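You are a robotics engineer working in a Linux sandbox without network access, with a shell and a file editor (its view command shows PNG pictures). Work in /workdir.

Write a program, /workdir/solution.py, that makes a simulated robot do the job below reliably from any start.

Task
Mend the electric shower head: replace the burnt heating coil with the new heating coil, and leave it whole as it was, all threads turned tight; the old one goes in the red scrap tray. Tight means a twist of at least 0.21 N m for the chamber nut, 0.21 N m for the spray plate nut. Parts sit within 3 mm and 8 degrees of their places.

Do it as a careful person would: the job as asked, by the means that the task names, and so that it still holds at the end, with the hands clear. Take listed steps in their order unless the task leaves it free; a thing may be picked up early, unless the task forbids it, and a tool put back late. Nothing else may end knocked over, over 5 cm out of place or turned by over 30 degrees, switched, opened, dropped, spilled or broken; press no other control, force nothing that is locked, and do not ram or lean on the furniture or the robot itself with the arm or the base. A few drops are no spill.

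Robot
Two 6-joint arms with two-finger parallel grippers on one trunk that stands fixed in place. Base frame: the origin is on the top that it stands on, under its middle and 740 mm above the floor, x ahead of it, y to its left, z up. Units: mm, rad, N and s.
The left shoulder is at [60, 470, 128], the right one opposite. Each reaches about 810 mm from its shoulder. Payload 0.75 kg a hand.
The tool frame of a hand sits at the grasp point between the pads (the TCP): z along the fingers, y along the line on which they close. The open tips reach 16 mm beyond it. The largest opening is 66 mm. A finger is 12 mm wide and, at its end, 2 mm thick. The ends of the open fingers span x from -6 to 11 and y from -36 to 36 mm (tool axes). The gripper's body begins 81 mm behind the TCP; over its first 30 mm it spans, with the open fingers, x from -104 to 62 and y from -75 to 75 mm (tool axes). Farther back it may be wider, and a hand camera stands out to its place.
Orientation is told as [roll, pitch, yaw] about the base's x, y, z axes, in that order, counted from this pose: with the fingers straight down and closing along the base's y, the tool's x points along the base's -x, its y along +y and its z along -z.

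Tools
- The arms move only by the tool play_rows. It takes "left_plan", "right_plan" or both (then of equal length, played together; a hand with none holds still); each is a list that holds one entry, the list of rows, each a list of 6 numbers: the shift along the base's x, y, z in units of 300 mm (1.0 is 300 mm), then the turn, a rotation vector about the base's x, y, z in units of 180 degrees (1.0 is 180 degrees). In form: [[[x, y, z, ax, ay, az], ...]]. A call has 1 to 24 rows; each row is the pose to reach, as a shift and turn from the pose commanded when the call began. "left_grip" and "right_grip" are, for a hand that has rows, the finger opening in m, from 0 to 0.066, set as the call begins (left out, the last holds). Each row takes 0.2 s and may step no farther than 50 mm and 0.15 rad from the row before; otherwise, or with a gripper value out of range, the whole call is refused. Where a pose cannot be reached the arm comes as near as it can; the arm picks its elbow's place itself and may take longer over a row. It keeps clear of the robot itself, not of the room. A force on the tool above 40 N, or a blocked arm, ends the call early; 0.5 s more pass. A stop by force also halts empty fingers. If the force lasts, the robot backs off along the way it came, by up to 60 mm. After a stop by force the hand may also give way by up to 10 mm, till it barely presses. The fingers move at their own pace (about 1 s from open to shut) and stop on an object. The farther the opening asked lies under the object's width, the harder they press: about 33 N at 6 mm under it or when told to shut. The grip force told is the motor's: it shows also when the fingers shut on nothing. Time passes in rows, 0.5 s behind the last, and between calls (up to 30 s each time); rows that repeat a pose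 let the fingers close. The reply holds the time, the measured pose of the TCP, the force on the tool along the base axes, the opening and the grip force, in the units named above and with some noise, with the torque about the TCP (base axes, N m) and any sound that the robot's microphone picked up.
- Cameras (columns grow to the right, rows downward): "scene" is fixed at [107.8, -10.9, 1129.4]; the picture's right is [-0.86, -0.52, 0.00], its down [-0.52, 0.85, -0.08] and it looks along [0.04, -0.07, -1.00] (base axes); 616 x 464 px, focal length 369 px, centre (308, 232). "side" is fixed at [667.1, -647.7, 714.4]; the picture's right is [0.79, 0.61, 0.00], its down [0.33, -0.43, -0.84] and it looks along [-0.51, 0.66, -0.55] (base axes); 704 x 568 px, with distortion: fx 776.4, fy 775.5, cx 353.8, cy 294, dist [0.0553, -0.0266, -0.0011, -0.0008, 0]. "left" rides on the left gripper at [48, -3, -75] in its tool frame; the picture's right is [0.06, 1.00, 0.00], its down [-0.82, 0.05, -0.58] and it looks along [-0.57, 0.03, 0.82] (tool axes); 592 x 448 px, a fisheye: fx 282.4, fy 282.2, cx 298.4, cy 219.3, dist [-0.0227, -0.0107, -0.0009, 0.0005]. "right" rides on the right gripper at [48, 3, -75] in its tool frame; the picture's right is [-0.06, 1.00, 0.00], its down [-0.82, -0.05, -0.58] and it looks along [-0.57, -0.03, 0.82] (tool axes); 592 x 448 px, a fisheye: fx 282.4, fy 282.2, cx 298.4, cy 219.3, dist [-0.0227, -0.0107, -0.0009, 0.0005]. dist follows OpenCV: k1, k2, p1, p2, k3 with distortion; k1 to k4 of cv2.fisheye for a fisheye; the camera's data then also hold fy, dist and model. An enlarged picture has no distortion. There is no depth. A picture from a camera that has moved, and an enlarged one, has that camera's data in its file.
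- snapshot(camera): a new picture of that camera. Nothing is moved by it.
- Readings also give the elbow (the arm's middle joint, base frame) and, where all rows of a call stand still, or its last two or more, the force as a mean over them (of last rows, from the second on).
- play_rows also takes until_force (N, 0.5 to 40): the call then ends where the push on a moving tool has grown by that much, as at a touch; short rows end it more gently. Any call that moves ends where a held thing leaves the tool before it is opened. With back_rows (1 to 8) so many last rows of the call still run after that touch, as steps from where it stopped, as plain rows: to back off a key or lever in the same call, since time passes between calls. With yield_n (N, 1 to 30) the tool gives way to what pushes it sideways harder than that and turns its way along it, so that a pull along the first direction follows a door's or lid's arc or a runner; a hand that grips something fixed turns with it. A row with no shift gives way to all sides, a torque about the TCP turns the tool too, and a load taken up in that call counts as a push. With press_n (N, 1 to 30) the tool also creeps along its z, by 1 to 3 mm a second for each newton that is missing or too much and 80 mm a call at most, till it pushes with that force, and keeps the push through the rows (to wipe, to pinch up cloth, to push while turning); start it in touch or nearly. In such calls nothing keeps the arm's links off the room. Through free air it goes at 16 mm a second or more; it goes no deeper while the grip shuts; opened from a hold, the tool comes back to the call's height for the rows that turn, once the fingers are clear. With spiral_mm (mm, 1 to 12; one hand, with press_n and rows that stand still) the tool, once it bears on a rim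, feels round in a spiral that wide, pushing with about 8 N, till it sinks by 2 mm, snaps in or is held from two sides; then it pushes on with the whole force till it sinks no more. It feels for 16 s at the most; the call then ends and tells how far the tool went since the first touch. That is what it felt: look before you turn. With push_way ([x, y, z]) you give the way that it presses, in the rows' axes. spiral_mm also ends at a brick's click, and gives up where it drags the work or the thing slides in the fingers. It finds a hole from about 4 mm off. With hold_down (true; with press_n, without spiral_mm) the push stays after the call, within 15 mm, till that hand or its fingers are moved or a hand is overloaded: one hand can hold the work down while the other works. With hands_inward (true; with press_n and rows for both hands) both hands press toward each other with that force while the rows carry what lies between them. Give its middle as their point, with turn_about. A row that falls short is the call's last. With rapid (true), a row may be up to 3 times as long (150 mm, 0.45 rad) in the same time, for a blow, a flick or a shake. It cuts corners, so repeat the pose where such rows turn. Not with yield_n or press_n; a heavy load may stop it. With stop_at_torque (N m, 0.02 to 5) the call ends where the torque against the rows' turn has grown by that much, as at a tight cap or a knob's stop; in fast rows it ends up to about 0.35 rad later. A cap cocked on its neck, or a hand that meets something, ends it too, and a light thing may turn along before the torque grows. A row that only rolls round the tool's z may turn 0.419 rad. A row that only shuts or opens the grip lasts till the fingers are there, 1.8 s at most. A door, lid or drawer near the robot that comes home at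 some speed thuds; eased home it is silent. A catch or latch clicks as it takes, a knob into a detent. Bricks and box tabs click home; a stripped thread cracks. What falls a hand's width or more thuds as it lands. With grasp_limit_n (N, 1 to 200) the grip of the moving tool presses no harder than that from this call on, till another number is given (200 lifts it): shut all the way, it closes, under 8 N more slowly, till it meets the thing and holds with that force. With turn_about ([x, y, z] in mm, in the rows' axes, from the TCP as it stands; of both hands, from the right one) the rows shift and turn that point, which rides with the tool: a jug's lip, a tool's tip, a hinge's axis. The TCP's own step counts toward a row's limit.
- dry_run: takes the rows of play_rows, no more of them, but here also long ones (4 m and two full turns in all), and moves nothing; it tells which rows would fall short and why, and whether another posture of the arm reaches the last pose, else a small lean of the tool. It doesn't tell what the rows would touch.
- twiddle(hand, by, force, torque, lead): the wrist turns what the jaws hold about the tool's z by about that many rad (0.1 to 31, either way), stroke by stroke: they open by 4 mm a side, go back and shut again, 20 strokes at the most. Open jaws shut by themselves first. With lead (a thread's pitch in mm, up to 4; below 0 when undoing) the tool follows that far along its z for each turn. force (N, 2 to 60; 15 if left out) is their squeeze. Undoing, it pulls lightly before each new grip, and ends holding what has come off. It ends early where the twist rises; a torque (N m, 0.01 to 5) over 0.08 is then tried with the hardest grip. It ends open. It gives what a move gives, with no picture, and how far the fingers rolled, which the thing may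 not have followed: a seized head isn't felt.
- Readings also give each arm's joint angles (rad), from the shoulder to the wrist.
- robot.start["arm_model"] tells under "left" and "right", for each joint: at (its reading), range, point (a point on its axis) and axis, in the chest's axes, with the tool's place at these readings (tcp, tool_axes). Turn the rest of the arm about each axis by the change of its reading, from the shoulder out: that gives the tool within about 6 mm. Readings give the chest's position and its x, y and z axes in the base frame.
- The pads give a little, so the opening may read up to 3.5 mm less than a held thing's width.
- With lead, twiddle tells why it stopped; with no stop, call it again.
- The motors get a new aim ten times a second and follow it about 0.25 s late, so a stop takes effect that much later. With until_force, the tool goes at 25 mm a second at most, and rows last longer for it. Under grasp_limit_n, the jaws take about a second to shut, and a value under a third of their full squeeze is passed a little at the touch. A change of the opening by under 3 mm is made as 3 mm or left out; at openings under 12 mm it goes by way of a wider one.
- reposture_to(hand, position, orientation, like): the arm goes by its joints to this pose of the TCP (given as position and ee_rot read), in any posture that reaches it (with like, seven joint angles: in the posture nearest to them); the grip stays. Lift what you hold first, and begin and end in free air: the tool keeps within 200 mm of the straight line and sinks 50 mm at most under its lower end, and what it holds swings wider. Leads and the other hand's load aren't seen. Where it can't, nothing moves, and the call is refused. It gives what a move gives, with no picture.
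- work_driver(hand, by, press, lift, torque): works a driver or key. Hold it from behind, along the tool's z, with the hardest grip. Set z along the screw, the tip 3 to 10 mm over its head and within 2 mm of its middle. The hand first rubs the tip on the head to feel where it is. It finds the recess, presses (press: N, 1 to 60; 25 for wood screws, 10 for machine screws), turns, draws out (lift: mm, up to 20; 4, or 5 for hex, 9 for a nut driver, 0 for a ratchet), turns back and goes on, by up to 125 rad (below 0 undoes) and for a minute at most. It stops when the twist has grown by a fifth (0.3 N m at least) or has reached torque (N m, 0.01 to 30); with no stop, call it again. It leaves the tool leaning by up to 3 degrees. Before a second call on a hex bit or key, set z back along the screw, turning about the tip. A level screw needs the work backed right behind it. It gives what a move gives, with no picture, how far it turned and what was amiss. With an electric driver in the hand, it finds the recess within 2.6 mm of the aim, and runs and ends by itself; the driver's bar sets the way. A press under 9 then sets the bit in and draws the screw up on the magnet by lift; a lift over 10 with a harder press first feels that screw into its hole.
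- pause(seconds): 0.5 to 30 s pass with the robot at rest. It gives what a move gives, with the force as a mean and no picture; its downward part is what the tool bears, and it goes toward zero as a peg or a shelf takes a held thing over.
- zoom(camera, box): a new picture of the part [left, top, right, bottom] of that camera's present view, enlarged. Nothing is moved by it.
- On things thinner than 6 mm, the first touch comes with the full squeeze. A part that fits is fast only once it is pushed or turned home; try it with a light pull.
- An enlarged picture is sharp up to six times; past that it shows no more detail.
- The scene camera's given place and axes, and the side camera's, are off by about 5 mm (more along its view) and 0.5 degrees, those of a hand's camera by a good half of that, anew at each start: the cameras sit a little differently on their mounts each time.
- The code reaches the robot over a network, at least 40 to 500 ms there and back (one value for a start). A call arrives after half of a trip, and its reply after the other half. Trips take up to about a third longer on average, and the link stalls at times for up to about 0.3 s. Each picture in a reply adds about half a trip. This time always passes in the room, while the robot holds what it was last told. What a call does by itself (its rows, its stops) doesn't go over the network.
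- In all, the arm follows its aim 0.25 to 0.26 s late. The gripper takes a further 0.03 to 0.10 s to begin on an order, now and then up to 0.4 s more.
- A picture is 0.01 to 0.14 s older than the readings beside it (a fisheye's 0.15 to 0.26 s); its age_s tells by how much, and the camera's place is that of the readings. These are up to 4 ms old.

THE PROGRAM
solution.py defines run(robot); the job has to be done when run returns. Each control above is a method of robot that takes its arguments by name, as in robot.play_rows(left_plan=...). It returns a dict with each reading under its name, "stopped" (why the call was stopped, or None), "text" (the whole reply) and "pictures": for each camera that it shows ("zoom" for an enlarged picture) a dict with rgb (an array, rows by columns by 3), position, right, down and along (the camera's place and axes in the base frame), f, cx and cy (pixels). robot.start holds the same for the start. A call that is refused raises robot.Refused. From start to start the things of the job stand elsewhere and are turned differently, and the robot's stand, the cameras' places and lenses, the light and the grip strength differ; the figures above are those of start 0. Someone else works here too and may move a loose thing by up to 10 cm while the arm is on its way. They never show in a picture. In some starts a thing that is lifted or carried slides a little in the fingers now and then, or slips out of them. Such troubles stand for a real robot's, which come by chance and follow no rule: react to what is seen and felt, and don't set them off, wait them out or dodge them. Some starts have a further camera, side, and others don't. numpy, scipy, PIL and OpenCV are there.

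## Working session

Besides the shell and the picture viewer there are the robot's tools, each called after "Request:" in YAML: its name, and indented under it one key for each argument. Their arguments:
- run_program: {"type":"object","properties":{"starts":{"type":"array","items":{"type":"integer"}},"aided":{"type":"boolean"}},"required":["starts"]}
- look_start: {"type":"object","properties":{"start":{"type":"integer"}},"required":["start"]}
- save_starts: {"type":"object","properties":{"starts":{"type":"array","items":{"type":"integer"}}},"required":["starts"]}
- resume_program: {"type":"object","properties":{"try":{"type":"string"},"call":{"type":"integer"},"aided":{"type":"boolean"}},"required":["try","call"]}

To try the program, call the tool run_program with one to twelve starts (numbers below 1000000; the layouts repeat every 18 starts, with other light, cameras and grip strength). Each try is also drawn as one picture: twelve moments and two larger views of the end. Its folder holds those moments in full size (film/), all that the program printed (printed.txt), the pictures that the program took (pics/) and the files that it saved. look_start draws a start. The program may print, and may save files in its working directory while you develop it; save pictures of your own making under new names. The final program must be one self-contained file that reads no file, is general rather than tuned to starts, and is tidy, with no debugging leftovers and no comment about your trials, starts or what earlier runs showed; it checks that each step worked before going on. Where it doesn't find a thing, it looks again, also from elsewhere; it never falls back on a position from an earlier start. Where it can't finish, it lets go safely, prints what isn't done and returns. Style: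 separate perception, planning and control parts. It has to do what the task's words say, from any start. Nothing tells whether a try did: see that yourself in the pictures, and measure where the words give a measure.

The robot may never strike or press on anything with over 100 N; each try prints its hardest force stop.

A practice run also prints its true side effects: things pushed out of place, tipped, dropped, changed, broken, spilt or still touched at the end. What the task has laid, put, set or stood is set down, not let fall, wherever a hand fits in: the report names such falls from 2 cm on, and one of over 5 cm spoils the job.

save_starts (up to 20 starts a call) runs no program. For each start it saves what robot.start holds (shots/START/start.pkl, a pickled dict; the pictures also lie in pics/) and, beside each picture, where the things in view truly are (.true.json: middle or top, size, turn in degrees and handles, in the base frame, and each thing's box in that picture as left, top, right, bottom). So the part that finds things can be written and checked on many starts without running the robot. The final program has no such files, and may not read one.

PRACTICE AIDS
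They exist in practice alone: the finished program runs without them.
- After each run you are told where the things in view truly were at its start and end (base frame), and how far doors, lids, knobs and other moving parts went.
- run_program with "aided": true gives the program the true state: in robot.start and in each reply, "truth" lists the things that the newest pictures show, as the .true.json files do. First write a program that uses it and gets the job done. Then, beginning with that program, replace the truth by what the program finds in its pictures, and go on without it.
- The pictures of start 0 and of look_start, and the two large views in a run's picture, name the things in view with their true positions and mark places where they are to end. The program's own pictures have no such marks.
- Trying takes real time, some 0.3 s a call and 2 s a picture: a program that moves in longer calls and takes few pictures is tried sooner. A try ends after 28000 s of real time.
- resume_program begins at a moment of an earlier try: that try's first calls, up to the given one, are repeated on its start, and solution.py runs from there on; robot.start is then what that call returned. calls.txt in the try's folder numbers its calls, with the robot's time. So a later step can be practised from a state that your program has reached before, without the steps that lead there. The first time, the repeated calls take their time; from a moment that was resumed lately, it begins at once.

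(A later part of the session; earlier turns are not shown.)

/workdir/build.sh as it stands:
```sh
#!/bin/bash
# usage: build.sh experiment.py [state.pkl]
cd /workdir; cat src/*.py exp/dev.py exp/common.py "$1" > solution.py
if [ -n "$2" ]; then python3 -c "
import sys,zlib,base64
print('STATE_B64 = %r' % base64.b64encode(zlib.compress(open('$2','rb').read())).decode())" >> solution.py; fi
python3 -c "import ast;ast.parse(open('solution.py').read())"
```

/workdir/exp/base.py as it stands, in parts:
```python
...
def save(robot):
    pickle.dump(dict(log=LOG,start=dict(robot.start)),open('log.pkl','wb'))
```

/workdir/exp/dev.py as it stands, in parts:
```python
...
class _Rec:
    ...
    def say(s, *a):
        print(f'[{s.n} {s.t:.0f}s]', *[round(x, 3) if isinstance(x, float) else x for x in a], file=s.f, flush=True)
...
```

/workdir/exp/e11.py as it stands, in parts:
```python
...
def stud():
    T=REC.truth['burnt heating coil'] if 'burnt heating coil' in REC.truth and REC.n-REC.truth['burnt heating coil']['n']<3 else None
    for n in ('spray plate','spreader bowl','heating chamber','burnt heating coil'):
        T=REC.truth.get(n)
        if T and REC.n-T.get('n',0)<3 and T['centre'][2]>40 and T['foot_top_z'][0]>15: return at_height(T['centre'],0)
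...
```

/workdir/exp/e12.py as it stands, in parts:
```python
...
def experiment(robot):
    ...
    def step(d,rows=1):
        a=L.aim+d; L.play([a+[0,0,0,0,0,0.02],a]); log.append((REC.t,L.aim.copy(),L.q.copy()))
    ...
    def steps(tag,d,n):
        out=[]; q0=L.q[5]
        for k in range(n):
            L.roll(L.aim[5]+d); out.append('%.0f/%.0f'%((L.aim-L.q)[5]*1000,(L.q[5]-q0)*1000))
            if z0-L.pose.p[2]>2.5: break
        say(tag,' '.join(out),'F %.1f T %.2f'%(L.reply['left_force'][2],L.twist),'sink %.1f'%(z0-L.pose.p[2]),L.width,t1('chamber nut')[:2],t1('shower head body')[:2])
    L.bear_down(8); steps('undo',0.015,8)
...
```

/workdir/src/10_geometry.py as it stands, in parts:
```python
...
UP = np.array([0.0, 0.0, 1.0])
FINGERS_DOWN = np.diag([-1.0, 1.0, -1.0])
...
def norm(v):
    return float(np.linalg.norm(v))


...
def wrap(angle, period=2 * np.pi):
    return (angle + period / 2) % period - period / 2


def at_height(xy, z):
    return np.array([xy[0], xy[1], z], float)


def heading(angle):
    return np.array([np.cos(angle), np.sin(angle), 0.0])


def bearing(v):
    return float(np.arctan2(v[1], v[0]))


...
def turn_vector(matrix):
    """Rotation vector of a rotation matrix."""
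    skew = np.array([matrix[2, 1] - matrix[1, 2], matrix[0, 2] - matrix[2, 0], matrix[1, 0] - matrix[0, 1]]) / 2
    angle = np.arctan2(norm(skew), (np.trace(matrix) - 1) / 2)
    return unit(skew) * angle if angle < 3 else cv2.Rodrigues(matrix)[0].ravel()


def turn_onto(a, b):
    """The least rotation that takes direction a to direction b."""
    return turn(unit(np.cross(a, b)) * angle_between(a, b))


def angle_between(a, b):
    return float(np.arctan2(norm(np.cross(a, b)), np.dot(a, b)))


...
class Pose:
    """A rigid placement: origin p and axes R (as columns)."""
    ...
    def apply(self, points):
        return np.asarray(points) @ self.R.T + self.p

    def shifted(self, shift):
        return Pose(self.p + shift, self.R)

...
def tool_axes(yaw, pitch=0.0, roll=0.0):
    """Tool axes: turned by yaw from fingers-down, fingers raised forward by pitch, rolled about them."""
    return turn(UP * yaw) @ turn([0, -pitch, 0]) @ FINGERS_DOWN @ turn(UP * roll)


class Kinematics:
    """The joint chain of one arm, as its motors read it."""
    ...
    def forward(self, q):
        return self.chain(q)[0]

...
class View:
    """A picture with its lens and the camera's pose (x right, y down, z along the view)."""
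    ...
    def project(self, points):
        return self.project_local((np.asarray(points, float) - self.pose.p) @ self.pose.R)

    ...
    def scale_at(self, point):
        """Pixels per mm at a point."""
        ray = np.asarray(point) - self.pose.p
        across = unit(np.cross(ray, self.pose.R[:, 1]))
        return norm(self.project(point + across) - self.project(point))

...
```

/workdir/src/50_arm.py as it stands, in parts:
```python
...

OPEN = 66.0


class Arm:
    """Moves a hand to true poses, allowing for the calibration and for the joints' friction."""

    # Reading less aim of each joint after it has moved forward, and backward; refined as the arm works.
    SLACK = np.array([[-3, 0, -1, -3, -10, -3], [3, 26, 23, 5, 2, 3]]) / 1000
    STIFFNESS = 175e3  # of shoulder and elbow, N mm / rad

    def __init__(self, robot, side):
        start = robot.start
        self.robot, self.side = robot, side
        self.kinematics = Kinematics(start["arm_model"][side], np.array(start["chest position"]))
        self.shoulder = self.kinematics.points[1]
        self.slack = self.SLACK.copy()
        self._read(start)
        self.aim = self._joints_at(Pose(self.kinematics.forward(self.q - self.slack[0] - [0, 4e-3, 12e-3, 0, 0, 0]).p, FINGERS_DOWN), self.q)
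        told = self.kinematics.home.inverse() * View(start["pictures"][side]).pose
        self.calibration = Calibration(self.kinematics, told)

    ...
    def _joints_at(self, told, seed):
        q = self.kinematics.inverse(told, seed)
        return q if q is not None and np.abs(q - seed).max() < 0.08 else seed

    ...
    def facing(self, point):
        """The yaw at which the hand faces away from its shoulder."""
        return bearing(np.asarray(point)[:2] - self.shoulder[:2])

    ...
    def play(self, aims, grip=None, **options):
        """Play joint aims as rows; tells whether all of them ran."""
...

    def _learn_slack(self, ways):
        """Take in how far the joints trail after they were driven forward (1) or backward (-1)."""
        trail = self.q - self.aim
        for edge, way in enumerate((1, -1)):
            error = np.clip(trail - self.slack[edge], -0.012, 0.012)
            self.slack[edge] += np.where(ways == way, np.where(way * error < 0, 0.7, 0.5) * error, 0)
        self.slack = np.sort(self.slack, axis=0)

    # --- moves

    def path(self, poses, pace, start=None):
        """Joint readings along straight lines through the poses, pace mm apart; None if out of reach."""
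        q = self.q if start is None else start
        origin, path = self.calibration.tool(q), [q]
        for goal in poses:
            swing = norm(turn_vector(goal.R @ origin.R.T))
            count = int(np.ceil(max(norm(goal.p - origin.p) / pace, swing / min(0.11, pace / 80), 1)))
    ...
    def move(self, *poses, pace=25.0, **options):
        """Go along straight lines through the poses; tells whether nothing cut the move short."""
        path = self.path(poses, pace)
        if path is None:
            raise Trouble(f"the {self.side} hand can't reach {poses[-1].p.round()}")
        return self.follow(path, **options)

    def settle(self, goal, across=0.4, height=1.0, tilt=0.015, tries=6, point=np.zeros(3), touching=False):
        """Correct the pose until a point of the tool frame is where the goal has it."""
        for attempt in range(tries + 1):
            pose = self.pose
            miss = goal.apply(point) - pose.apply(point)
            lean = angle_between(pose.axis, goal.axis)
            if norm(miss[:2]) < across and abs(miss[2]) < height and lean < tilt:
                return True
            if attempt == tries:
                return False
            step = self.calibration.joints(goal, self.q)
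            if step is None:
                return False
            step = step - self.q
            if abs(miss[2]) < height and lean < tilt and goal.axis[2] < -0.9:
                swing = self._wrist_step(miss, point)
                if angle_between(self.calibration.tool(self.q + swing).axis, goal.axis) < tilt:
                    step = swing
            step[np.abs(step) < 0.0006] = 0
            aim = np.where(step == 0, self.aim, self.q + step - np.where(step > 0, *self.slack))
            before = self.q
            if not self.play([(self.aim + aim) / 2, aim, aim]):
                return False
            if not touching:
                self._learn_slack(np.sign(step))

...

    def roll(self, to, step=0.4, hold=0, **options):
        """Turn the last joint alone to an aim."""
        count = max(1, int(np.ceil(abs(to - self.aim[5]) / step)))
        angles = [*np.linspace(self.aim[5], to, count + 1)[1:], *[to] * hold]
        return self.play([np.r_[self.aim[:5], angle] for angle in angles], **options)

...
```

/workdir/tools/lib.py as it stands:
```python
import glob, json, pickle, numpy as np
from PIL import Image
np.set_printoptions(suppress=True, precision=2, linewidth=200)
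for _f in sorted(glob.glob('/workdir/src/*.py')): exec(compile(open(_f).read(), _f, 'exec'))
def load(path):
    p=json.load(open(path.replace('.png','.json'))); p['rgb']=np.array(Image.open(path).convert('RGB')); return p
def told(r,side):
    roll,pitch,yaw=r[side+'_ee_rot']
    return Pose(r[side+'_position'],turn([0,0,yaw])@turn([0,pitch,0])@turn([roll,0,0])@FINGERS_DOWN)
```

```bash
cd /workdir; python3 - <<'E'
exec(open('tools/lib.py').read())
import json
ims=[]
for s in range(18):
    import os
    f=f'shots/{s}/pics/000_side.png'
    if not os.path.exists(f): continue
    T={t['name']:t for t in (lambda d:d if isinstance(d,list) else d.get('things',d.get('truth')))(json.load(open(f.replace('.png','.true.json'))))}
    if 'spray plate' not in T: continue
    v=View(load(f)); c=at_height(T['spray plate']['centre'],0); a=np.radians(T['shower head body']['yaw']+90)
    px=v.project(c+UP*60); h=int(125*v.scale_at(c)); x,y=px.astype(int)
    im=cv2.resize(cv2.copyMakeBorder(v.rgb,200,200,200,200,0)[y-h+200:y+h+200,x-h+200:x+h+200],(400,400),interpolation=cv2.INTER_CUBIC)
    cv2.putText(im,str(s),(5,20),0,0.7,(255,0,255),2); ims.append(im)
print(len(ims)); ims=ims[:8]+[np.zeros_like(ims[0])]*(8-len(ims))
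Image.fromarray(np.vstack([np.hstack(ims[:4]),np.hstack(ims[4:8])])).save('v/m.png')
E
ls runs/018_start2/pics | grep png | tr '\n' ' '
```

```text
18
000_left.png 000_right.png 000_scene.png 000_side.png 006_scene.png 011_left.png 016_left.png 020_left.png 025_left.png 029_left.png 032_left.png 036_left.png 045_right.png 049_right.png 054_right.png 059_right.png 062_right.png 066_right.png 069_right.png 175_left.png 178_left.png 179_zoom.png 190_left.png 191_zoom.png 194_left.png 205_left.png 209_left.png 210_zoom.png 221_left.png 222_zoom.png 225_left.png 236_left.png 239_left.png 240_zoom.png 249_left.png 250_zoom.png 253_left.png 332_left.png 335_left.png 337_zoom.png 346_left.png 347_zoom.png 350_left.png 361_left.png 364_left.png 365_zoom.png 376_left.png 377_zoom.png 380_left.png 
```

View /workdir/v/m.png

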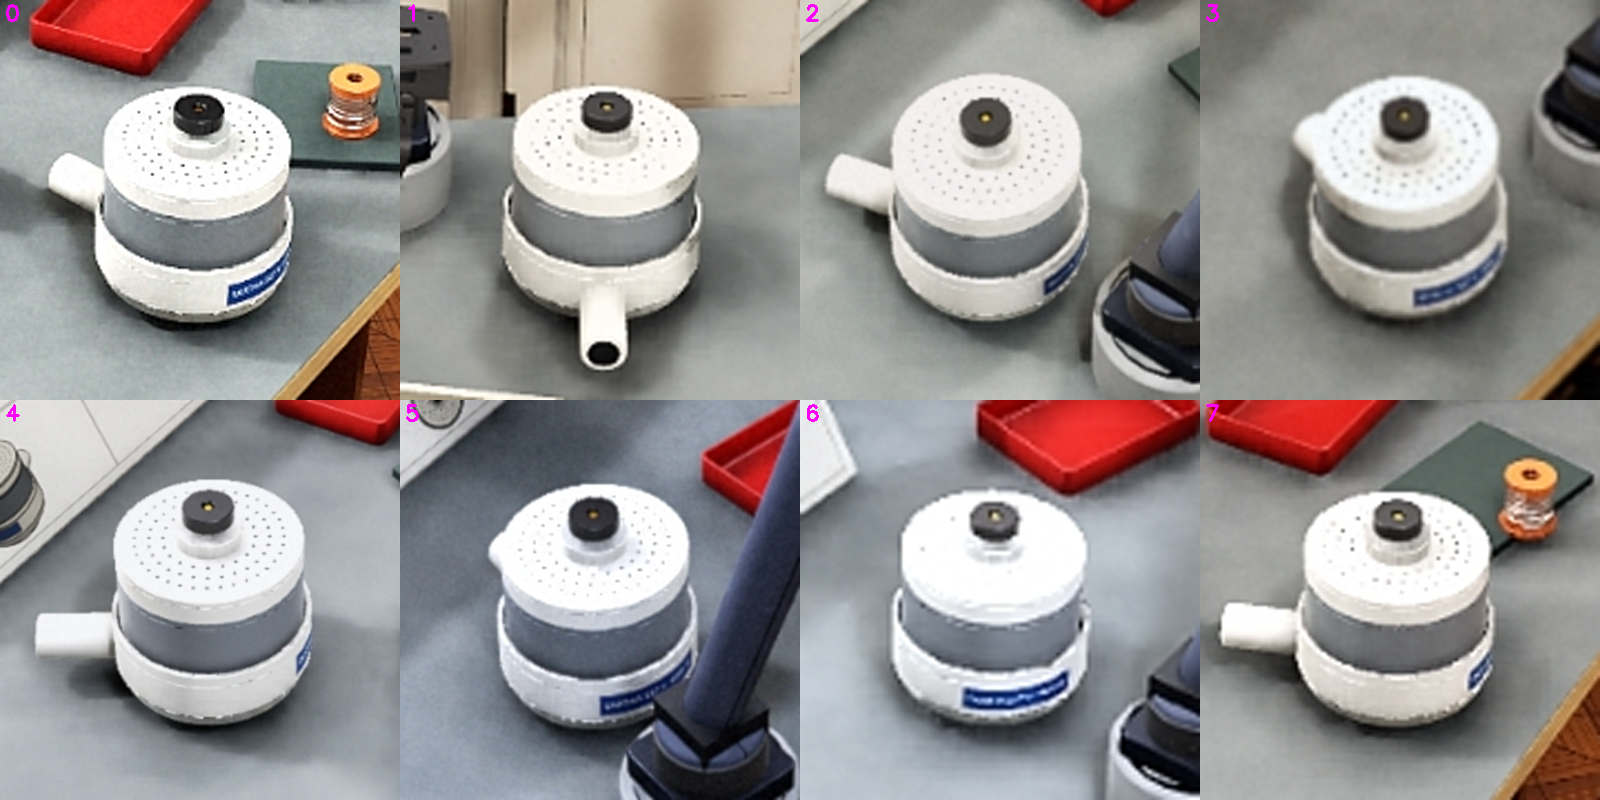

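```bash
cd /workdir; cat > tools/shots.py <<'E'
import json,os
exec(open('/workdir/tools/lib.py').read())
def truth(s):
    T={}
    for f in glob.glob(f'/workdir/shots/{s}/pics/*.true.json'):
        d=json.load(open(f))
        for t in (d if isinstance(d,list) else d.get('things',d.get('truth',[]))): T[t['name']]=t
    return T
def start(s): return pickle.load(open(f'/workdir/shots/{s}/start.pkl','rb'))
E
python3 - <<'E'
exec(open('tools/shots.py').read())
ims=[]
for s in (1,4,7,2):
    T=truth(s); v=View(load(f'shots/{s}/pics/000_side.png')); c=at_height(T['spray plate']['centre'],0); a=np.radians(T['shower head body']['yaw']+90)
    px=v.project(c+UP*60); h=int(125*v.scale_at(c)); x,y=px.astype(int); k=700/(2*h)
    im=cv2.resize(cv2.copyMakeBorder(v.rgb,200,200,200,200,0)[y-h+200:y+h+200,x-h+200:x+h+200],(700,700),interpolation=cv2.INTER_CUBIC)
    # align on the nut top
    g=cv2.cvtColor(im,cv2.COLOR_RGB2GRAY)
    def P(p): return (v.project(p)-[x-h,y-h]+0.5)*k
    yel=(im[...,0].astype(int)-im[...,2]>60)&(np.hypot(*(np.mgrid[:700,:700][::-1]-P(c+UP*128)[:,None,None]))<50)
    off=np.array(ndimage.center_of_mass(yel))[::-1]-P(c+UP*128)
    t=np.linspace(0,6.283,40)
    def draw(pts,col): cv2.polylines(im,[(P(pts)+off).astype(np.int32)],False,col,1,cv2.LINE_AA)
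    for r in (60,106): draw(c+r*heading(a)+UP*30+13*(np.cos(t)[:,None]*UP+np.sin(t)[:,None]*heading(a+1.571)),(255,0,0))
    for r,z in ((55,105),(60,50),(60,22),(45,0)): draw(c+UP*z+r*np.c_[np.cos(t),np.sin(t),0*t],(0,160,255))
    ims.append(im)
Image.fromarray(np.vstack([np.hstack(ims[:2]),np.hstack(ims[2:])])).resize((1100,1100)).save('v/m.png')
st=start(2); print(st['arm_model']['left'])
E
```

```text
{'at': [-0.00262, -0.33371, 0.00017, 1.58738, 0.00122, 1.90049, -0.00314], 'range': [[-3.05433, 3.05433], [-1.81514, 1.22173], [0.0, 0.0], [0.03491, 3.10669], [-3.05433, 3.05433], [-1.8326, 2.19911], [-3.05433, 3.05433]], 'point': [[60.0, 470.0, -48.0], [60.0, 470.0, 0.0], [60.0, 470.0, 0.0], [18.0, 469.9, 303.0], [208.0, 470.4, 365.4], [303.0, 470.6, 396.5], [301.7, 470.5, 291.8]], 'axis': [[0.0, 0.0, -1.0], [-0.0026, 1.0, 0.0], [0.0, 0.0, 0.0], [-0.0026, 1.0, 0.0], [-0.9501, -0.0025, -0.3118], [-0.0022, 1.0, -0.0012], [0.0125, 0.0012, 0.9999]], 'slides': [False, False, False, False, False, False, False], 'tcp': [300.6, 470.4, 196.8], 'tool_axes': [[-0.9999, 0.0001, 0.0117], [0.0001, 1.0, -0.0012], [-0.0117, -0.0012, -0.9999]]}
scipy/ndimage/_measurements.py:1550: RuntimeWarning: invalid value encountered in scalar divide
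  results = [sum_labels(input * grids[dir].astype(float), labels, index) / normalizer
<stdin>:13: RuntimeWarning: invalid value encountered in cast
```

View /workdir/v/m.png

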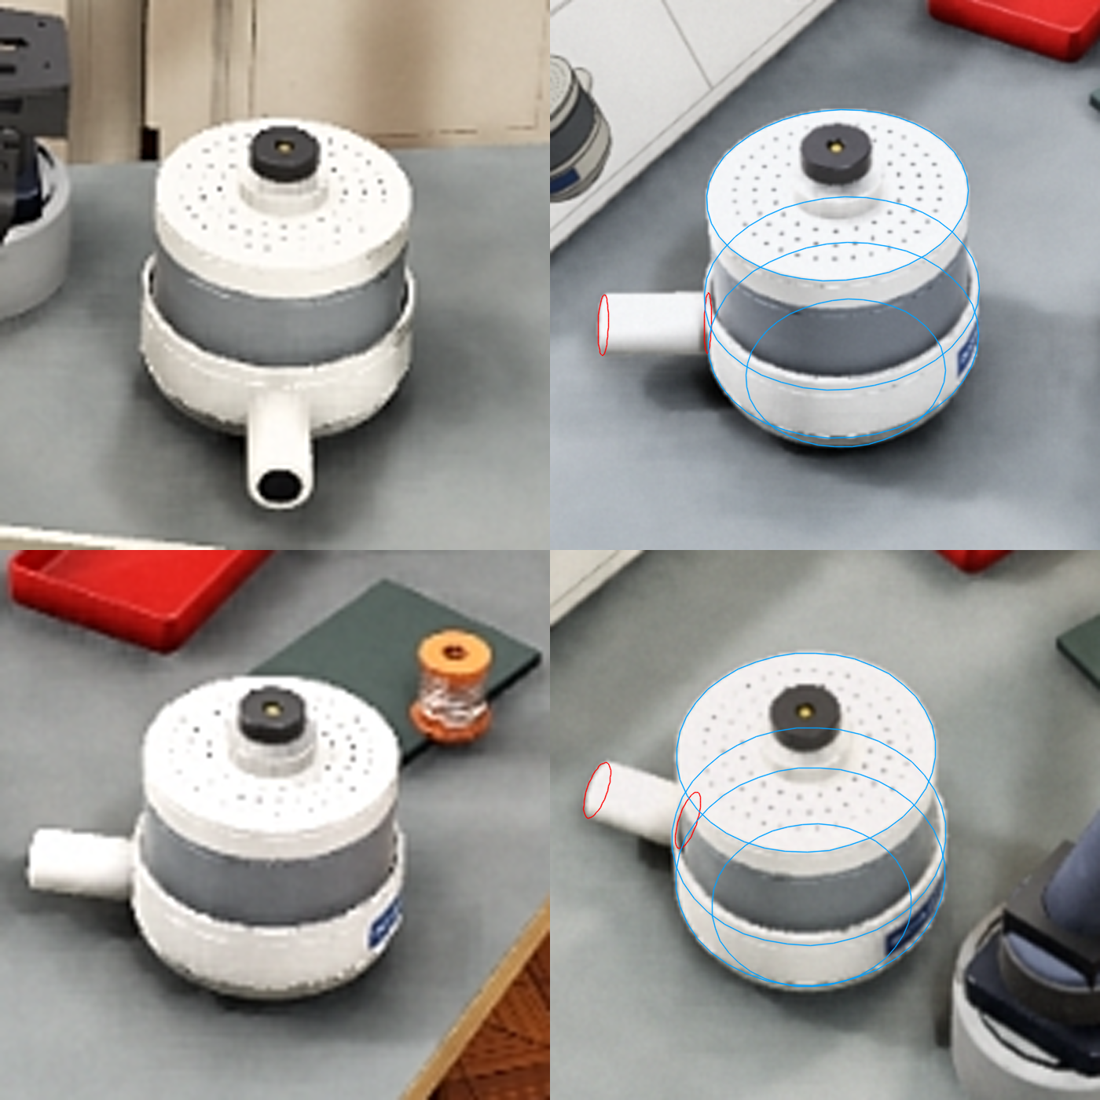

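```bash
cd /workdir; for s in 0 1 3 4 6; do echo == $s; grep -E "undo|tight" runs/015_start$s/trace.txt | sed 's/\.0//g' | cut -c1-230; done; python3 - <<'E'
import pickle,numpy as np
exec(open('tools/lib.py').read())
# twist reading against lag
X=[]
for s in (0,1,3,4,5,6,7,8,9,10):
    D=pickle.load(open(f'runs/015_start{s}/log.pkl','rb'))
    import re
    lines=[l for l in open(f'runs/015_start{s}/trace.txt') if ' undo ' in l or ' tight ' in l]
    R={x[0]:x for x in D['log']}; x=[]
    for l in lines:
        n=int(l[1:].split()[0]); lags=[int(a) for a,b in re.findall(r'(-?\d+)/(-?\d+)',l)]
        for k,lag in enumerate(lags[::-1]):
            r=R[n-1-k][3]; x.append((lag,r['left_ft_torque'][2]))
    x=np.array(x); p=np.polyfit(x[:,0],x[:,1],1); print(s,p*[1000,1],np.std(x[:,1]-np.polyval(p,x[:,0])).round(3))
E
```

```text
== 0
[51 54s] undo 23/-0 25/13 18/35 18/49 22/60 23/75 20/93 19/108 F 12.4 sink 0.4 28.7 ([228, 52, 123], 94) ([205, 53, 64], 88)
[56 57s] undo 23/97 19/201 15/304 16/404 F 10.5 sink 0.5 28.7 ([228, 52, 123], 117) ([205, 53, 64], 88)
[61 61s] tight -5/-87 -7/-185 -10/-282 F 3.4 sink 0.5 28.7 ([228, 52, 123], 101) ([205, 53, 64], 88)
[76 73s] tight -8/-31 -9/-60 -12/-87 -12/-117 -9/-150 -13/-176 -17/-202 -12/-237 -16/-263 -15/-293 -18/-321 -25/-344 -24/-375 -25/-404 F 3.9 sink 0.4 28.7 ([227, 52, 123], 78) ([204, 53, 64], 86)
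[87 82s] tight -22/-5 -28/-29 -30/-57 -38/-79 -38/-109 -38/-139 -41/-166 -49/-188 F 13.9 sink 0.6 28.7 ([227, 52, 123], 67) ([204, 54, 64], 86)
[98 91s] tight -28/0 -43/-15 -48/-40 -47/-71 -47/-101 -49/-129 -49/-159 -47/-191 F 15.7 sink 1.1 28.8 ([227, 52, 123], 59) ([204, 54, 64], 85)
[108 98s] undo 19/0 32/2 45/4 44/20 48/31 44/50 45/65 39/85 F 14.2 sink 1.8 28.7 ([227, 52, 123], 60) ([204, 54, 64], 85)
[110 100s] undo 30/109 F 12.3 sink 2.6 28.3 ([227, 52, 123], 61) ([204, 54, 64], 85)
== 1
[47 50s] undo 21/-0 28/8 24/26 27/38 21/60 23/73 23/88 26/100 F 11.3 sink 0.5 28.9 ([101, 134, 123], -91) ([124, 131, 64], -97)
[52 54s] undo 12/111 13/211 7/316 8/415 F 7.3 sink 0.6 28.9 ([101, 134, 123], -68) ([124, 131, 64], -97)
[57 58s] tight 4/-98 -9/-185 -7/-287 F 1.3 sink 0.3 28.9 ([101, 134, 123], -84) ([124, 131, 64], -97)
[72 70s] tight -10/-27 -15/-52 -8/-89 -13/-114 -6/-151 -13/-174 -13/-204 -14/-233 -7/-270 -19/-288 -12/-325 -17/-350 -19/-378 -25/-402 F 6.6 sink 0.6 28.9 ([101, 134, 123], -106) ([124, 131, 64], -98)
[83 78s] tight -24/-2 -29/-26 -25/-61 -31/-85 -25/-121 -8/-167 -16/-189 -19/-217 F 13.6 sink 1 27.9 ([101, 134, 123], -111) ([124, 130, 64], -98)
[94 87s] tight -10/-17 -12/-46 -25/-63 -32/-86 -32/-116 -24/-153 -32/-176 -38/-199 F 13.1 sink 1.8 27.6 ([101, 134, 123], -116) ([124, 130, 64], -98)
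[104 95s] undo 20/1 31/5 40/11 41/25 38/43 38/58 41/70 47/79 F 15.2 sink 2.3 27.6 ([101, 134, 123], -112) ([123, 131, 64], -98)
[108 97s] undo 34/111 25/219 24/321 F 14.9 sink 2.3 27.6 ([101, 134, 123], -94) ([123, 131, 64], -98)
== 3
[52 58s] undo 22/0 27/10 32/20 24/44 21/61 19/78 19/94 24/104 F 9 sink 0.5 28.5 ([44, 150, 123], -96) ([67, 145, 64], -102)
[57 62s] undo 23/101 15/208 18/305 15/408 F 12.9 sink 0.4 28.5 ([44, 150, 123], -73) ([67, 145, 64], -102)
[62 66s] tight 2/-91 -1/-189 -11/-278 F 3 sink 0.4 28.5 ([44, 150, 123], -88) ([67, 145, 64], -102)
[77 78s] tight -17/-24 -9/-61 -10/-90 -11/-119 -15/-145 -9/-181 -16/-204 -19/-232 -18/-262 -22/-289 -21/-319 -19/-352 -7/-393 -14/-417 F 7.4 sink 0.8 27.8 ([45, 150, 123], -106) ([67, 145, 64], -103)
[88 88s] tight -14/-12 -18/-39 -15/-71 -20/-96 -23/-123 -22/-154 -25/-181 -26/-210 F 12.1 sink 1.1 27.8 ([45, 150, 123], -116) ([67, 145, 64], -103)
[99 97s] tight -23/-4 -22/-35 -28/-59 -32/-85 -36/-111 -35/-142 -45/-162 -39/-198 F 14 sink 1.4 27.8 ([45, 150, 123], -126) ([67, 145, 64], -104)
[109 105s] undo 18/2 28/7 37/13 43/22 46/34 53/42 51/59 54/71 F 14.7 sink 1.8 27.8 ([45, 150, 123], -124) ([67, 145, 64], -103)
[114 109s] undo 46/105 40/212 31/320 30/422 F 15.2 sink 1.7 27.8 ([45, 150, 123], -100) ([67, 145, 64], -103)
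== 4
[49 58s] undo 28/1 30/13 25/34 31/43 28/61 33/71 27/92 29/105 F 8.9 sink 0.2 28.9 ([146, 102, 123], -50) ([165, 115, 64], -56)
[54 62s] undo 22/108 23/207 21/310 21/409 F 10.5 sink -0.1 28.9 ([146, 102, 123], -26) ([165, 115, 64], -56)
[59 67s] tight -0/-83 0/-184 -2/-282 F 0.1 sink 0.1 28.9 ([146, 102, 123], -43) ([165, 115, 64], -56)
[74 80s] tight -5/-21 -5/-51 -6/-80 -6/-110 -9/-136 -10/-165 -14/-191 -13/-223 -17/-248 -12/-283 -16/-309 -17/-339 -21/-365 -9/-407 F 4.8 sink 0.1 28.9 ([146, 103, 123], -65) ([166, 115, 64], -59)
[85 90s] tight -26/-4 -18/-41 -26/-64 -25/-95 -28/-122 -32/-148 -26/-184 -29/-211 F 8.6 sink 0.6 28.5 ([146, 104, 123], -73) ([166, 115, 64], -60)
[95 99s] tight -11/-15 -0/-56 1/-88 -9/-108 -11/-135 -21/-155 -25/-182 F 15.6 sink 1.8 27.7 ([146, 104, 123], -74) ([166, 115, 64], -60)
[98 101s] undo 18/-2 F 16.1 sink 2 27.7 ([146, 104, 123], -75) ([166, 115, 64], -60)
[100 102s] undo 45/74 F 15.3 sink 2 27.7 ([146, 104, 123], -71) ([166, 115, 64], -60)
== 6
[52 58s] undo 24/-0 31/8 28/25 21/47 25/58 26/72 24/90 21/108 F 13.1 sink -0.3 28.5 ([159, -16, 123], -120) ([178, -30, 64], -126)
[57 62s] undo 21/102 13/210 13/310 10/413 F 7.1 sink -0.1 28.5 ([159, -16, 123], -96) ([178, -30, 64], -126)
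[62 67s] tight -6/-84 -2/-189 -11/-280 F 3.9 sink 0.1 28.5 ([159, -16, 123], -112) ([177, -30, 64], -126)
[77 80s] tight -8/-31 -9/-60 -8/-91 -10/-119 -15/-144 -11/-178 -13/-206 -18/-231 -17/-262 -8/-301 -20/-319 -22/-347 -24/-375 -25/-404 F 4.5 sink 0.2 28.5 ([158, -16, 123], -134) ([177, -30, 64], -128)
[88 90s] tight -24/-3 -25/-32 -21/-66 -17/-100 -22/-125 -25/-152 -27/-180 -24/-213 F 7.1 sink 0.9 27.8 ([158, -16, 123], -139) ([177, -30, 64], -128)
[99 100s] tight -26/-2 -34/-24 -34/-54 -36/-82 -37/-111 -37/-141 -41/-167 -46/-192 F 18.2 sink 1.1 27.8 ([158, -16, 123], -148) ([176, -30, 64], -128)
[109 108s] undo 18/0 29/5 39/9 45/18 39/39 42/52 38/70 40/83 F 16.3 sink 1.5 27.8 ([158, -16, 123], -144) ([176, -30, 64], -128)
[114 112s] undo 36/105 25/216 26/315 16/425 F 13.6 sink 1.4 27.4 ([158, -16, 123], -120) ([176, -30, 64], -128)
0 [-8.37  0.03] 0.033
1 [-8.64  0.05] 0.032
3 [-8.22  0.07] 0.038
4 [-7.76  0.1 ] 0.031
5 [-8.18  0.05] 0.032
6 [-8.29  0.05] 0.038
7 [-8.35  0.02] 0.034
8 [-8.33  0.1 ] 0.031
9 [-8.05  0.04] 0.038
10 [-8.39  0.04] 0.035
```

```bash
cd /workdir; python3 - <<'E'
s=open('src/50_arm.py').read()
a=s.index("    def _learn_slack"); b=s.index("    # --- moves")
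s=s[:a]+'''    def _learn_slack(self, ways):
        """Take in how far the joints trail after they were driven forward (1), backward (-1) or not (0)."""
        trail = self.q - self.aim
        error = trail - np.where(ways == 0, np.clip(trail, *self.slack), np.where(ways > 0, *self.slack))
        error = np.clip(error, -0.012, 0.012)
        usual = self.SLACK[1] - self.SLACK[0]
        width = self.slack[1] - self.slack[0]
        widening = np.clip(width - 0.4 * error * ways * (ways == -self.ways), 0.5 * usual, 1.6 * usual) - width
        self.slack += error + widening * np.array([np.minimum(ways, 0), np.maximum(ways, 0)])
        self.ways = np.where(ways == 0, self.ways, ways)

'''+s[b:]
a=s.index("    def settle"); b=s.index("    def roll(")
s=s[:a]+'''    def settle(self, goal, across=0.5, height=1.0, tilt=0.02, tries=6, point=np.zeros(3)):
        """Correct the pose until a point of the tool frame is where the goal has it."""
        for attempt in range(tries + 1):
            miss = goal.apply(point) - self.pose.apply(point)
            lean = angle_between(self.pose.axis, goal.axis)
            if norm(miss[:2]) < across and abs(miss[2]) < height and lean < tilt:
                return True
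            if attempt == tries:
                return False
            if norm(miss) > 8 or lean > tilt:
                self.move(goal, pace=8)
            else:
                self.nudge(goal, point, across / height)

    def nudge(self, goal, point=np.zeros(3), height_weight=0.5, touching=False, **options):
        """A small, exact step. The aim is only shifted, never turned: the arm takes turns inexactly."""
        pose, jacobian = self.kinematics.jacobian(self.q + self.calibration.errors[:6])
        levers = jacobian[:3] + np.cross(jacobian[3:].T, pose.R @ point).T
        per_shift = np.linalg.inv(jacobian)[:, :3]
        miss = goal.apply(point) - self.pose.apply(point)
        lean = turn_vector(turn_onto(pose.axis, goal.axis))
        across_tool = np.eye(3) - np.outer(pose.axis, pose.axis)

        def steps_of(shifts):
            aims = self.aim + shifts @ per_shift.T
            return np.clip(self.q, aims + self.slack[0], aims + self.slack[1]) - self.q

        shift = miss
        for spread in (9.0, 3.0, 1.0, 0.3):
            shifts = shift + spread * LATTICE
            steps = steps_of(shifts)
            cost = ((((steps @ levers.T - miss) * [1, 1, height_weight]) ** 2).sum(1)
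                    + (((steps @ jacobian[3:].T @ across_tool - lean) * 30) ** 2).sum(1) + 2e-4 * (shifts ** 2).sum(1))
            shift = shifts[cost.argmin()]
        aim = self._joints_at(self.kinematics.forward(self.aim).shifted(shift), self.aim + per_shift @ shift)
        before = self.q
        done = self.play([aim, aim], **options)
        if done and not touching:
            expected = np.clip(before, aim + self.slack[0], aim + self.slack[1]) - before
            moved = self.q - before
            self._learn_slack(np.where((np.abs(moved) > 0.002) & (moved * expected >= 0), np.sign(moved), 0))
        return done

'''+s[b:]
s=s.replace("OPEN = 66.0\n","OPEN = 66.0\nLATTICE = np.mgrid[-1:1:13j, -1:1:13j, -1:1:13j].reshape(3, -1).T\n")
s=s.replace("""        self.aim = self._joints_at(Pose(self.kinematics.forward(self.q - self.slack[0] - [0, 4e-3, 12e-3, 0, 0, 0]).p, FINGERS_DOWN), self.q)
""","""        self.ways = np.zeros(6)
        self.aim = self._joints_at(Pose(self.kinematics.forward(self.q - self.FIRST_TRAIL).p, FINGERS_DOWN), self.q)
""").replace("    STIFFNESS =","    FIRST_TRAIL = np.array([-3, 4, 11, -3, -10, -3]) / 1000\n    STIFFNESS =")
open('src/50_arm.py','w').write(s)
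E
cat > exp/e13.py <<'E'

def experiment(robot):
    L=Arm(robot,'left'); rng=np.random.default_rng(1); out=[]
    for k in range(12):
        c=np.array([rng.uniform(100,230),rng.uniform(0,300),0]); f=L.facing(c)
        pitch=0.9 if k>=10 else 0
        R=tool_axes(f+rng.choice([0,-2.8])*(k<10),pitch)
        if k==0: L.move(Pose(at_height(c,260),R),pace=40)
        top=Pose(at_height(c,215),R); L.move(top,pace=40) if abs(wrap(bearing(R[:,1])-bearing(L.pose.R[:,1])))<2 or True else 0
        g=Pose(at_height(c,175),R); L.move(g,pace=10); e=[]
        for j in range(4):
            m=L.pose.p-g.p; e.append('%.1f/%.1f'%(norm(m[:2]),m[2]))
            if j<3: L.nudge(g)
        e.append('|')
        for j in range(2):
            g=g.shifted(-UP*4); L.nudge(g); m=L.pose.p-g.p; e.append('%.1f/%.1f'%(norm(m[:2]),m[2]))
        say(' '.join(e),'lean %.0f'%(1000*angle_between(L.pose.axis,g.axis)),(L.slack*1000).round().ravel())
E
./build.sh exp/e13.py
```

```text
(no output)
```

Request:
run_program:
  starts: [0,2,3]
  aided: true

```text
start 0: the program ran to its end; ended at 115 s after 87 calls; force stops 0; side effects: none; picture: runs/021_start0/film.png
truly, at the start (base frame, mm): shower head body middle [205.0, 53.0, 64.0], turned 88.0 degrees; spreader bowl middle [228.0, 52.0, 74.0], turned 88.0 degrees; spray plate middle [228.0, 52.0, 103.0], turned 88.0 degrees; new heating coil middle [232.0, 243.0, 29.0], turned 145.0 degrees; spray plate nut middle [228.0, 52.0, 123.0], turned 88.0 degrees; scrap tray top [21.0, 266.0, 4.0], turned 100.0 degrees; spare coil board middle [210.0, 250.0, 5.0], turned 123.0 degrees; red scrap tray middle [21.0, 266.0, 13.0], turned 100.0 degrees
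truly, at the end (base frame, mm): shower head body middle [205.0, 53.0, 64.0], turned 88.0 degrees; spreader bowl middle [228.0, 52.0, 74.0], turned 88.0 degrees; spray plate middle [228.0, 52.0, 103.0], turned 88.0 degrees; new heating coil middle [232.0, 243.0, 29.0], turned 145.0 degrees; spray plate nut middle [228.0, 52.0, 123.0], turned 88.0 degrees; scrap tray top [21.0, 266.0, 4.0], turned 100.0 degrees; spare coil board middle [210.0, 250.0, 5.0], turned 123.0 degrees; red scrap tray middle [21.0, 266.0, 13.0], turned 100.0 degrees; shower head leaflet middle [-201.0, 55.0, 133.0], turned 83.0 degrees

start 2: the program ran to its end; ended at 115 s after 87 calls; force stops 0; side effects: none; picture: runs/021_start2/film.png
truly, at the start (base frame, mm): shower head body middle [157.0, 13.0, 64.0], turned -75.0 degrees; spreader bowl middle [135.0, 7.0, 74.0], turned -75.0 degrees; spray plate middle [135.0, 7.0, 103.0], turned -75.0 degrees; new heating coil middle [30.0, -317.0, 17.0], turned 170.0 degrees; spray plate nut middle [135.0, 7.0, 123.0], turned -75.0 degrees; scrap tray top [234.0, -273.0, 4.0], turned -101.0 degrees; red scrap tray middle [234.0, -273.0, 13.0], turned -101.0 degrees; shower head leaflet middle [442.0, -99.0, 133.0], turned -91.0 degrees; spare coil board middle [71.0, -230.0, 5.0], turned -108.0 degrees
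truly, at the end (base frame, mm): shower head body middle [157.0, 13.0, 64.0], turned -75.0 degrees; spreader bowl middle [135.0, 7.0, 74.0], turned -75.0 degrees; spray plate middle [135.0, 7.0, 103.0], turned -75.0 degrees; new heating coil middle [30.0, -317.0, 17.0], turned 170.0 degrees; spray plate nut middle [135.0, 7.0, 123.0], turned -75.0 degrees; scrap tray top [234.0, -273.0, 4.0], turned -101.0 degrees; red scrap tray middle [234.0, -273.0, 13.0], turned -101.0 degrees; shower head leaflet middle [442.0, -99.0, 133.0], turned -91.0 degrees; spare coil board middle [71.0, -230.0, 5.0], turned -108.0 degrees

start 3: the program ran to its end; ended at 120 s after 87 calls; force stops 0; side effects: none; picture: runs/021_start3/film.png
truly, at the start (base frame, mm): shower head body middle [66.0, 145.0, 64.0], turned -103.0 degrees; spreader bowl middle [44.0, 150.0, 74.0], turned -103.0 degrees; spray plate middle [44.0, 150.0, 103.0], turned -103.0 degrees; new heating coil middle [74.0, -270.0, 29.0], turned -75.0 degrees; spray plate nut middle [44.0, 150.0, 123.0], turned -103.0 degrees; scrap tray top [235.0, -245.0, 4.0], turned -95.0 degrees; red scrap tray middle [235.0, -245.0, 13.0], turned -95.0 degrees; shower head leaflet middle [452.0, 7.0, 133.0], turned -79.0 degrees
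truly, at the end (base frame, mm): shower head body middle [66.0, 145.0, 64.0], turned -103.0 degrees; spreader bowl middle [44.0, 150.0, 74.0], turned -103.0 degrees; spray plate middle [44.0, 150.0, 103.0], turned -103.0 degrees; new heating coil middle [74.0, -270.0, 29.0], turned -75.0 degrees; spray plate nut middle [44.0, 150.0, 123.0], turned -103.0 degrees; scrap tray top [235.0, -245.0, 4.0], turned -95.0 degrees; red scrap tray middle [235.0, -245.0, 13.0], turned -95.0 degrees; shower head leaflet middle [452.0, 7.0, 133.0], turned -79.0 degrees
```

```bash
cd /workdir; for s in 0 2 3; do cat runs/021_start$s/trace.txt | cut -c1-200; done
```

```text
[8 11s] 1.9/-1.5 0.6/1.8 0.7/-1.8 0.6/1.8 | 0.7/-0.6 0.5/0.6 lean 5 [-10.   1.   2. -11.  -8. -13.  -4.  19.  18.  -3.  -2. -10.]
[15 20s] 1.1/0.8 0.4/0.2 0.5/-1.6 0.6/1.2 | 1.0/1.2 0.4/0.8 lean 7 [ -3.  -0.   0. -11. -10.  -4.   3.  18.  20.  -3.   0.   2.]
[22 28s] 0.8/-0.4 0.0/1.7 0.5/-1.1 0.9/-0.9 | 0.6/0.7 0.6/-0.5 lean 12 [ -5.   0.   3. -11.  -7.  -7.   1.  20.  21.  -3.   0.  -2.]
[29 37s] 0.9/-1.5 1.2/-1.4 1.9/2.5 0.7/-3.1 | 0.5/2.0 0.7/-1.7 lean 16 [ -6.  17.  -1. -11.  -8. -11.  -2.  36.  17.  -3.   4.  -6.]
[37 51s] 0.8/3.0 0.4/-0.1 0.2/-0.4 0.2/-0.6 | 0.6/0.6 1.0/1.0 lean 6 [ -9.   4.  -3.  -5.  -7. -14.  -6.  20.  15.   3.   4.  -9.]
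[45 64s] 0.5/-2.6 0.0/2.7 0.5/-1.8 1.1/0.9 | 0.5/-1.0 1.2/2.0 lean 9 [ -6.   7.  -3.  -5.  -7. -14.  -3.  23.  13.   3.   3.  -8.]
[52 72s] 1.2/-2.4 1.1/1.5 0.8/0.2 0.5/-0.1 | 0.9/0.1 0.8/0.6 lean 3 [ -4.   6.   1.  -5.  -8. -13.  -1.  22.  15.   3.  -0.  -8.]
[59 80s] 2.1/3.6 1.5/0.2 0.5/-0.1 0.5/-1.0 | 0.6/-0.3 0.8/-0.4 lean 6 [ -4.   7.   4.  -5. -15.  -8.  -1.  24.  18.   3.  -3.  -3.]
[66 88s] 0.3/-0.1 2.0/0.1 1.1/-1.3 0.3/-1.2 | 0.1/-1.1 0.1/0.8 lean 4 [ -8.   3.   8.  -3. -13. -18.  -5.  20.  28.   5.  -5. -15.]
[73 97s] 1.3/-0.1 1.2/-1.4 0.7/1.5 0.7/-0.5 | 0.6/0.0 1.0/-0.4 lean 5 [-5.  4.  0. -3. -7. -6. -2. 22. 18.  5. -0. -3.]
[80 107s] 0.3/-0.3 0.7/1.6 0.9/-0.9 0.7/0.5 | 0.7/-0.1 0.5/-0.4 lean 8 [ -4.   5.   4.  -9. -15.  -2.  -1.  22.  21.  -5.  -7.   1.]
[87 115s] 2.3/-0.7 1.8/-1.7 1.4/0.8 1.6/0.1 | 2.9/1.4 1.0/-0.1 lean 11 [-50. -11.   6.  56.  -9. -76. -44.   2.  23.  61.   1. -73.]
[8 11s] 0.9/-2.5 1.6/2.5 1.0/-0.2 0.1/-0.3 | 0.7/1.9 0.3/-0.3 lean 6 [-13. -10.   4.  -6. -10. -14. -10.   7.  24.   2.   0. -11.]
[15 20s] 1.6/-1.9 0.9/-2.0 2.4/4.1 1.0/-2.5 | 0.8/0.7 0.8/-0.7 lean 19 [-2.  5.  2. -6. -8. -0.  1. 21. 23.  2.  2.  3.]
[22 28s] 1.9/0.4 0.6/-0.2 0.4/0.0 0.4/-0.1 | 0.9/-1.7 0.8/1.1 lean 3 [ -7.   0.   3.  -6. -12. -11.  -4.  13.  24.   2.  -3.  -8.]
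[29 37s] 0.6/-5.0 1.0/-2.9 2.0/-1.3 0.2/2.2 | 1.8/-2.4 0.1/-0.4 lean 7 [-3. 15.  8. -6. -8. -5.  0. 33. 26.  2. -1. -2.]
[37 51s] 0.7/-0.5 1.4/0.5 0.7/0.3 0.6/0.5 | 0.8/-0.1 1.3/-0.4 lean 3 [-11.   1.   9.   1. -11.  -7.  -8.  21.  26.   5.  -4.  -4.]
[45 64s] 1.7/0.4 0.9/-0.3 0.2/-1.1 1.6/0.2 | 0.6/0.2 0.3/0.4 lean 11 [-5.  4.  4. -3. -3. -6. -1. 24. 20.  1.  4. -2.]
[52 72s] 0.9/-1.5 0.2/-0.7 0.8/-0.2 0.8/-0.1 | 0.6/1.2 0.4/-1.5 lean 5 [ -9.   3.  11.   1. -13. -13.  -5.  23.  27.   5.  -7. -10.]
[59 80s] 2.4/0.3 1.0/3.2 0.7/1.0 0.4/-1.3 | 0.3/0.7 0.8/0.9 lean 9 [-12.   1.   6.   3.  -9.  -9.  -8.  28.  23.   7.  -2.  -6.]
[66 88s] 1.1/0.9 0.7/-0.2 0.6/-1.1 0.3/0.6 | 0.5/0.1 0.5/0.1 lean 5 [-4.  3.  4. -1. -7. -2.  4. 30. 20.  3.  1.  1.]
[73 97s] 1.3/-3.5 0.7/0.0 0.2/0.8 0.9/-0.1 | 0.3/0.2 0.5/-0.6 lean 5 [-11.  -1.   6.  -3. -10.  -8.  -4.  22.  22.   1.  -4.  -4.]
[80 107s] 1.9/-0.0 0.7/-1.5 0.9/-2.7 0.1/-0.6 | 0.7/0.3 0.4/-0.1 lean 9 [-15.  -1.   5.  30.  -4. -46.  -7.  22.  23.  39.   4. -38.]
[87 115s] 5.3/0.9 4.1/-0.1 3.4/-0.7 3.2/0.9 | 2.3/0.3 0.8/0.3 lean 12 [ -70.  -21.    8.   81.   -8. -101.  -62.   -8.   24.   90.   -1.  -93.]
[8 11s] 0.8/0.1 2.0/0.0 1.3/-0.3 1.3/-0.4 | 1.3/-1.0 0.5/0.4 lean 14 [-15.  -2.   3.  -3.  -5. -16. -12.  20.  27.   5.   4. -13.]
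[15 20s] 1.9/-2.2 1.7/0.2 1.4/-0.4 0.5/-0.8 | 0.4/0.3 0.1/-0.1 lean 2 [-7.  6.  4. -3. -6. -5. -4. 28. 18.  5.  1.  3.]
[22 30s] 1.5/-1.5 1.2/-0.6 0.9/0.8 0.4/-0.1 | 0.5/0.1 0.3/0.3 lean 4 [ -7.   1.   2.  -3.  -7. -14.  -4.  21.  17.   5.  -0.  -7.]
[29 39s] 0.2/-3.8 1.0/-0.4 0.8/0.0 1.0/0.6 | 1.0/1.4 0.4/-0.0 lean 4 [-8. 14.  1. -3. -4. -6. -5. 36. 17.  5.  2.  3.]
[37 53s] 0.6/-0.1 0.3/-0.2 0.1/-0.3 0.2/-0.5 | 0.7/1.4 0.8/-1.3 lean 3 [ -4.   2.   1.  -7.  -2. -11.  -0.  24.  17.   1.   6.  -2.]
[45 66s] 0.3/-0.4 0.5/-0.6 0.6/-0.6 0.6/-0.6 | 2.0/-1.4 1.1/1.7 lean 2 [ -8.   1.   6.  -6.  -6. -11.  -5.  23.  18.   2.   1.  -4.]
[52 75s] 0.6/0.5 0.5/-0.5 0.4/0.5 0.6/0.4 | 0.5/1.3 0.3/-0.3 lean 2 [-6. -1.  4. -4. -9. -9. -3. 21. 21.  4.  0. -2.]
[59 83s] 3.3/0.3 2.3/1.5 1.3/-0.3 0.1/0.4 | 0.4/0.3 0.4/-0.6 lean 8 [ -7.   3.   4.  -4.  -7. -10.  -4.  18.  18.   4.   0.  -4.]
[66 92s] 2.5/-0.2 0.5/-0.5 0.8/0.3 0.1/0.6 | 1.6/2.3 0.2/0.2 lean 9 [-7.  2. -3. -4. -2. -4. -3. 18. 13.  4.  7.  3.]
[73 101s] 0.3/-1.6 0.4/-0.9 0.5/-0.1 0.1/-0.1 | 0.8/0.7 0.2/-0.3 lean 4 [-10.  -5.   2.  -4. -10. -13.  -7.   8.  18.   4.  -3.  -8.]
[80 111s] 2.0/-3.4 0.3/-1.1 0.5/0.2 0.2/-0.4 | 0.5/1.3 0.8/-0.4 lean 11 [-19.   0.   4.  57.  -2. -73. -16.  15.  21.  61.   5. -68.]
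[87 120s] 6.1/0.9 2.5/1.2 1.9/-0.5 0.8/-1.1 | 0.2/1.1 0.4/0.0 lean 28 [-56.  -7.   0.  50. -14. -83. -48.   6.  14.  59.  -3. -73.]
```

```bash
cd /workdir; python3 - <<'E'
exec(open('tools/lib.py').read())
np.set_printoptions(suppress=True, precision=1, linewidth=200)
D=pickle.load(open('runs/021_start0/log.pkl','rb')); st=D['start']
K=Kinematics(st['arm_model']['left'],np.array(st['chest position']))
p=None
for n,name,kw,r in D['log']:
    raw=np.array(r['left_joint angles'])[[0,1,3,4,5,6]]; P=told(r,'left'); rows=np.array(kw['left_plan'][0])
    if p is not None and len(rows)==2 and (n<30):
        sh=rows[-1,:3]*300; dq=np.linalg.inv(K.jacobian(raw)[1])[:,:3]@sh
        print(n,'shift',sh,'daim',(dq*1000).round(),'dq',((raw-p[0])*1000).round(),'dp',P.p-p[1].p,'rot %.1e'%np.abs(rows[:,3:]).max())
    p=raw,P
    if n in (80,87): print(raw)
E
```

```text
4 shift [ 0.1 -2.4  8.6] daim [  5.   3. -31.   0.  28.   5.] dq [  5.   0. -12.   0.  21.   5.] dp [-1.5  0.2  3.3] rot 1.3e-09
5 shift [-1.1  4.5 -5.6] daim [ -6. -13.  28.  -0. -15.  -6.] dq [  0.   0.  12.   0. -11.   0.] dp [-0.3  1.2 -3.6] rot 4.7e-09
6 shift [ 1.1 -4.4  4.9] daim [  6.  13. -26.   0.  13.   6.] dq [ -2.   0. -12.   0.   9.  -1.] dp [ 0.5 -1.   3.6] rot 5.7e-09
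7 shift [-2.1  3.2 -8.9] daim [  1.  -8.  36.   0. -28.   1.] dq [  2.   0.  23.   0. -19.   1.] dp [-0.7  1.  -6.4] rot 1.0e-09
8 shift [ 0.4 -0.9 -4.8] daim [  1.   7.  11.   0. -18.   1.] dq [  0.   0.   8.  -2. -18.   0.] dp [ 0.7 -0.9 -2.8] rot 5.6e-10
11 shift [-1.  -3.9  4.9] daim [  6.   9. -28.   0.  20.   6.] dq [  1.  10. -13.   0.  10.   0.] dp [-0.2 -1.2 -0.6] rot 2.9e-09
12 shift [ 1.3  3.3 -3. ] daim [ -6.  -7.  20.  -0. -13.  -6.] dq [-1.  0.  6.  0. -5.  0.] dp [ 0.7  0.4 -1.8] rot 1.4e-09
13 shift [-1.3 -3.4  4.2] daim [  6.   7. -24.   0.  17.   6.] dq [ 1.  0. -9.  0.  9.  0.] dp [-0.9 -0.5  2.8] rot 3.8e-09
14 shift [ 1.9  3.4 -8.5] daim [ -7.  -4.  34.  -0. -30.  -7.] dq [ -1.   2.  12.   0. -18.  -2.] dp [ 1.  -0.6 -4. ] rot 3.0e-09
15 shift [-1.2  0.6 -4.7] daim [  2.  -1.  17.   0. -16.   2.] dq [  0.   0.  14.   0. -12.   0.] dp [-0.1  0.9 -4.4] rot 2.9e-10
18 shift [ 1.2 -3.5  6.2] daim [  1.   9. -28.   0.  19.   1.] dq [  0.   7. -13.   0.  12.   0.] dp [ 0.1 -0.8  2.1] rot 5.4e-10
19 shift [-1.2  3.  -5.1] daim [ -0.  -8.  24.  -0. -16.  -0.] dq [ 0.  0.  9.  0. -8.  0.] dp [-0.2  0.5 -2.8] rot 3.8e-10
20 shift [ 1.6 -3.2  4. ] daim [ -1.  10. -22.  -0.  12.  -1.] dq [ 0.  6. -3.  0.  0.  0.] dp [ 0.7 -1.3  0.2] rot 4.7e-10
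21 shift [-1.9  3.6 -5.4] daim [  1. -10.  27.   0. -17.   1.] dq [ 0.  0.  7.  0. -7.  0.] dp [-0.2  0.3 -2.4] rot 4.8e-10
22 shift [-0.2  0.4 -5.2] daim [  0.   2.  16.   0. -18.   0.] dq [  0.   0.  17.   0. -18.   0.] dp [-0.6  1.  -5.2] rot 3.1e-10
25 shift [0.2 0.8 6.5] daim [ -1.  -3. -16.  -0.  20.  -1.] dq [ 0.  0.  0.  0. 11.  0.] dp [-0.8  1.9  0.1] rot 1.3e-08
26 shift [ 3.3 -3.  -2.6] daim [ -5.  15. -15.  -0.   0.  -5.] dq [ -1.   0. -12.   0.   0.  -1.] dp [ 2.3 -2.   3.9] rot 3.2e-08
27 shift [-4.6  3.3 -2.4] daim [  8. -17.  35.   0. -18.   8.] dq [  3.   0.  19.   0. -11.   1.] dp [-2.3  1.3 -5.6] rot 1.6e-08
28 shift [ 3.8 -4.4 -4.3] daim [ -6.  21. -18.  -0.  -2.  -6.] dq [-2. -2. -4.  0. -1. -1.] dp [ 0.9 -0.8  1.1] rot 4.6e-08
29 shift [-3.4  4.5 -2.5] daim [  5. -20.  40.   0. -20.   5.] dq [  0.   2.  25.   0. -20.   1.] dp [-0.5  1.1 -7.7] rot 1.6e-08
[ 1.2 -0.5  2.5 -0.   0.2  0. ]
[ 1.2 -1.3  2.8  0.1  0.7 -0.1]
```

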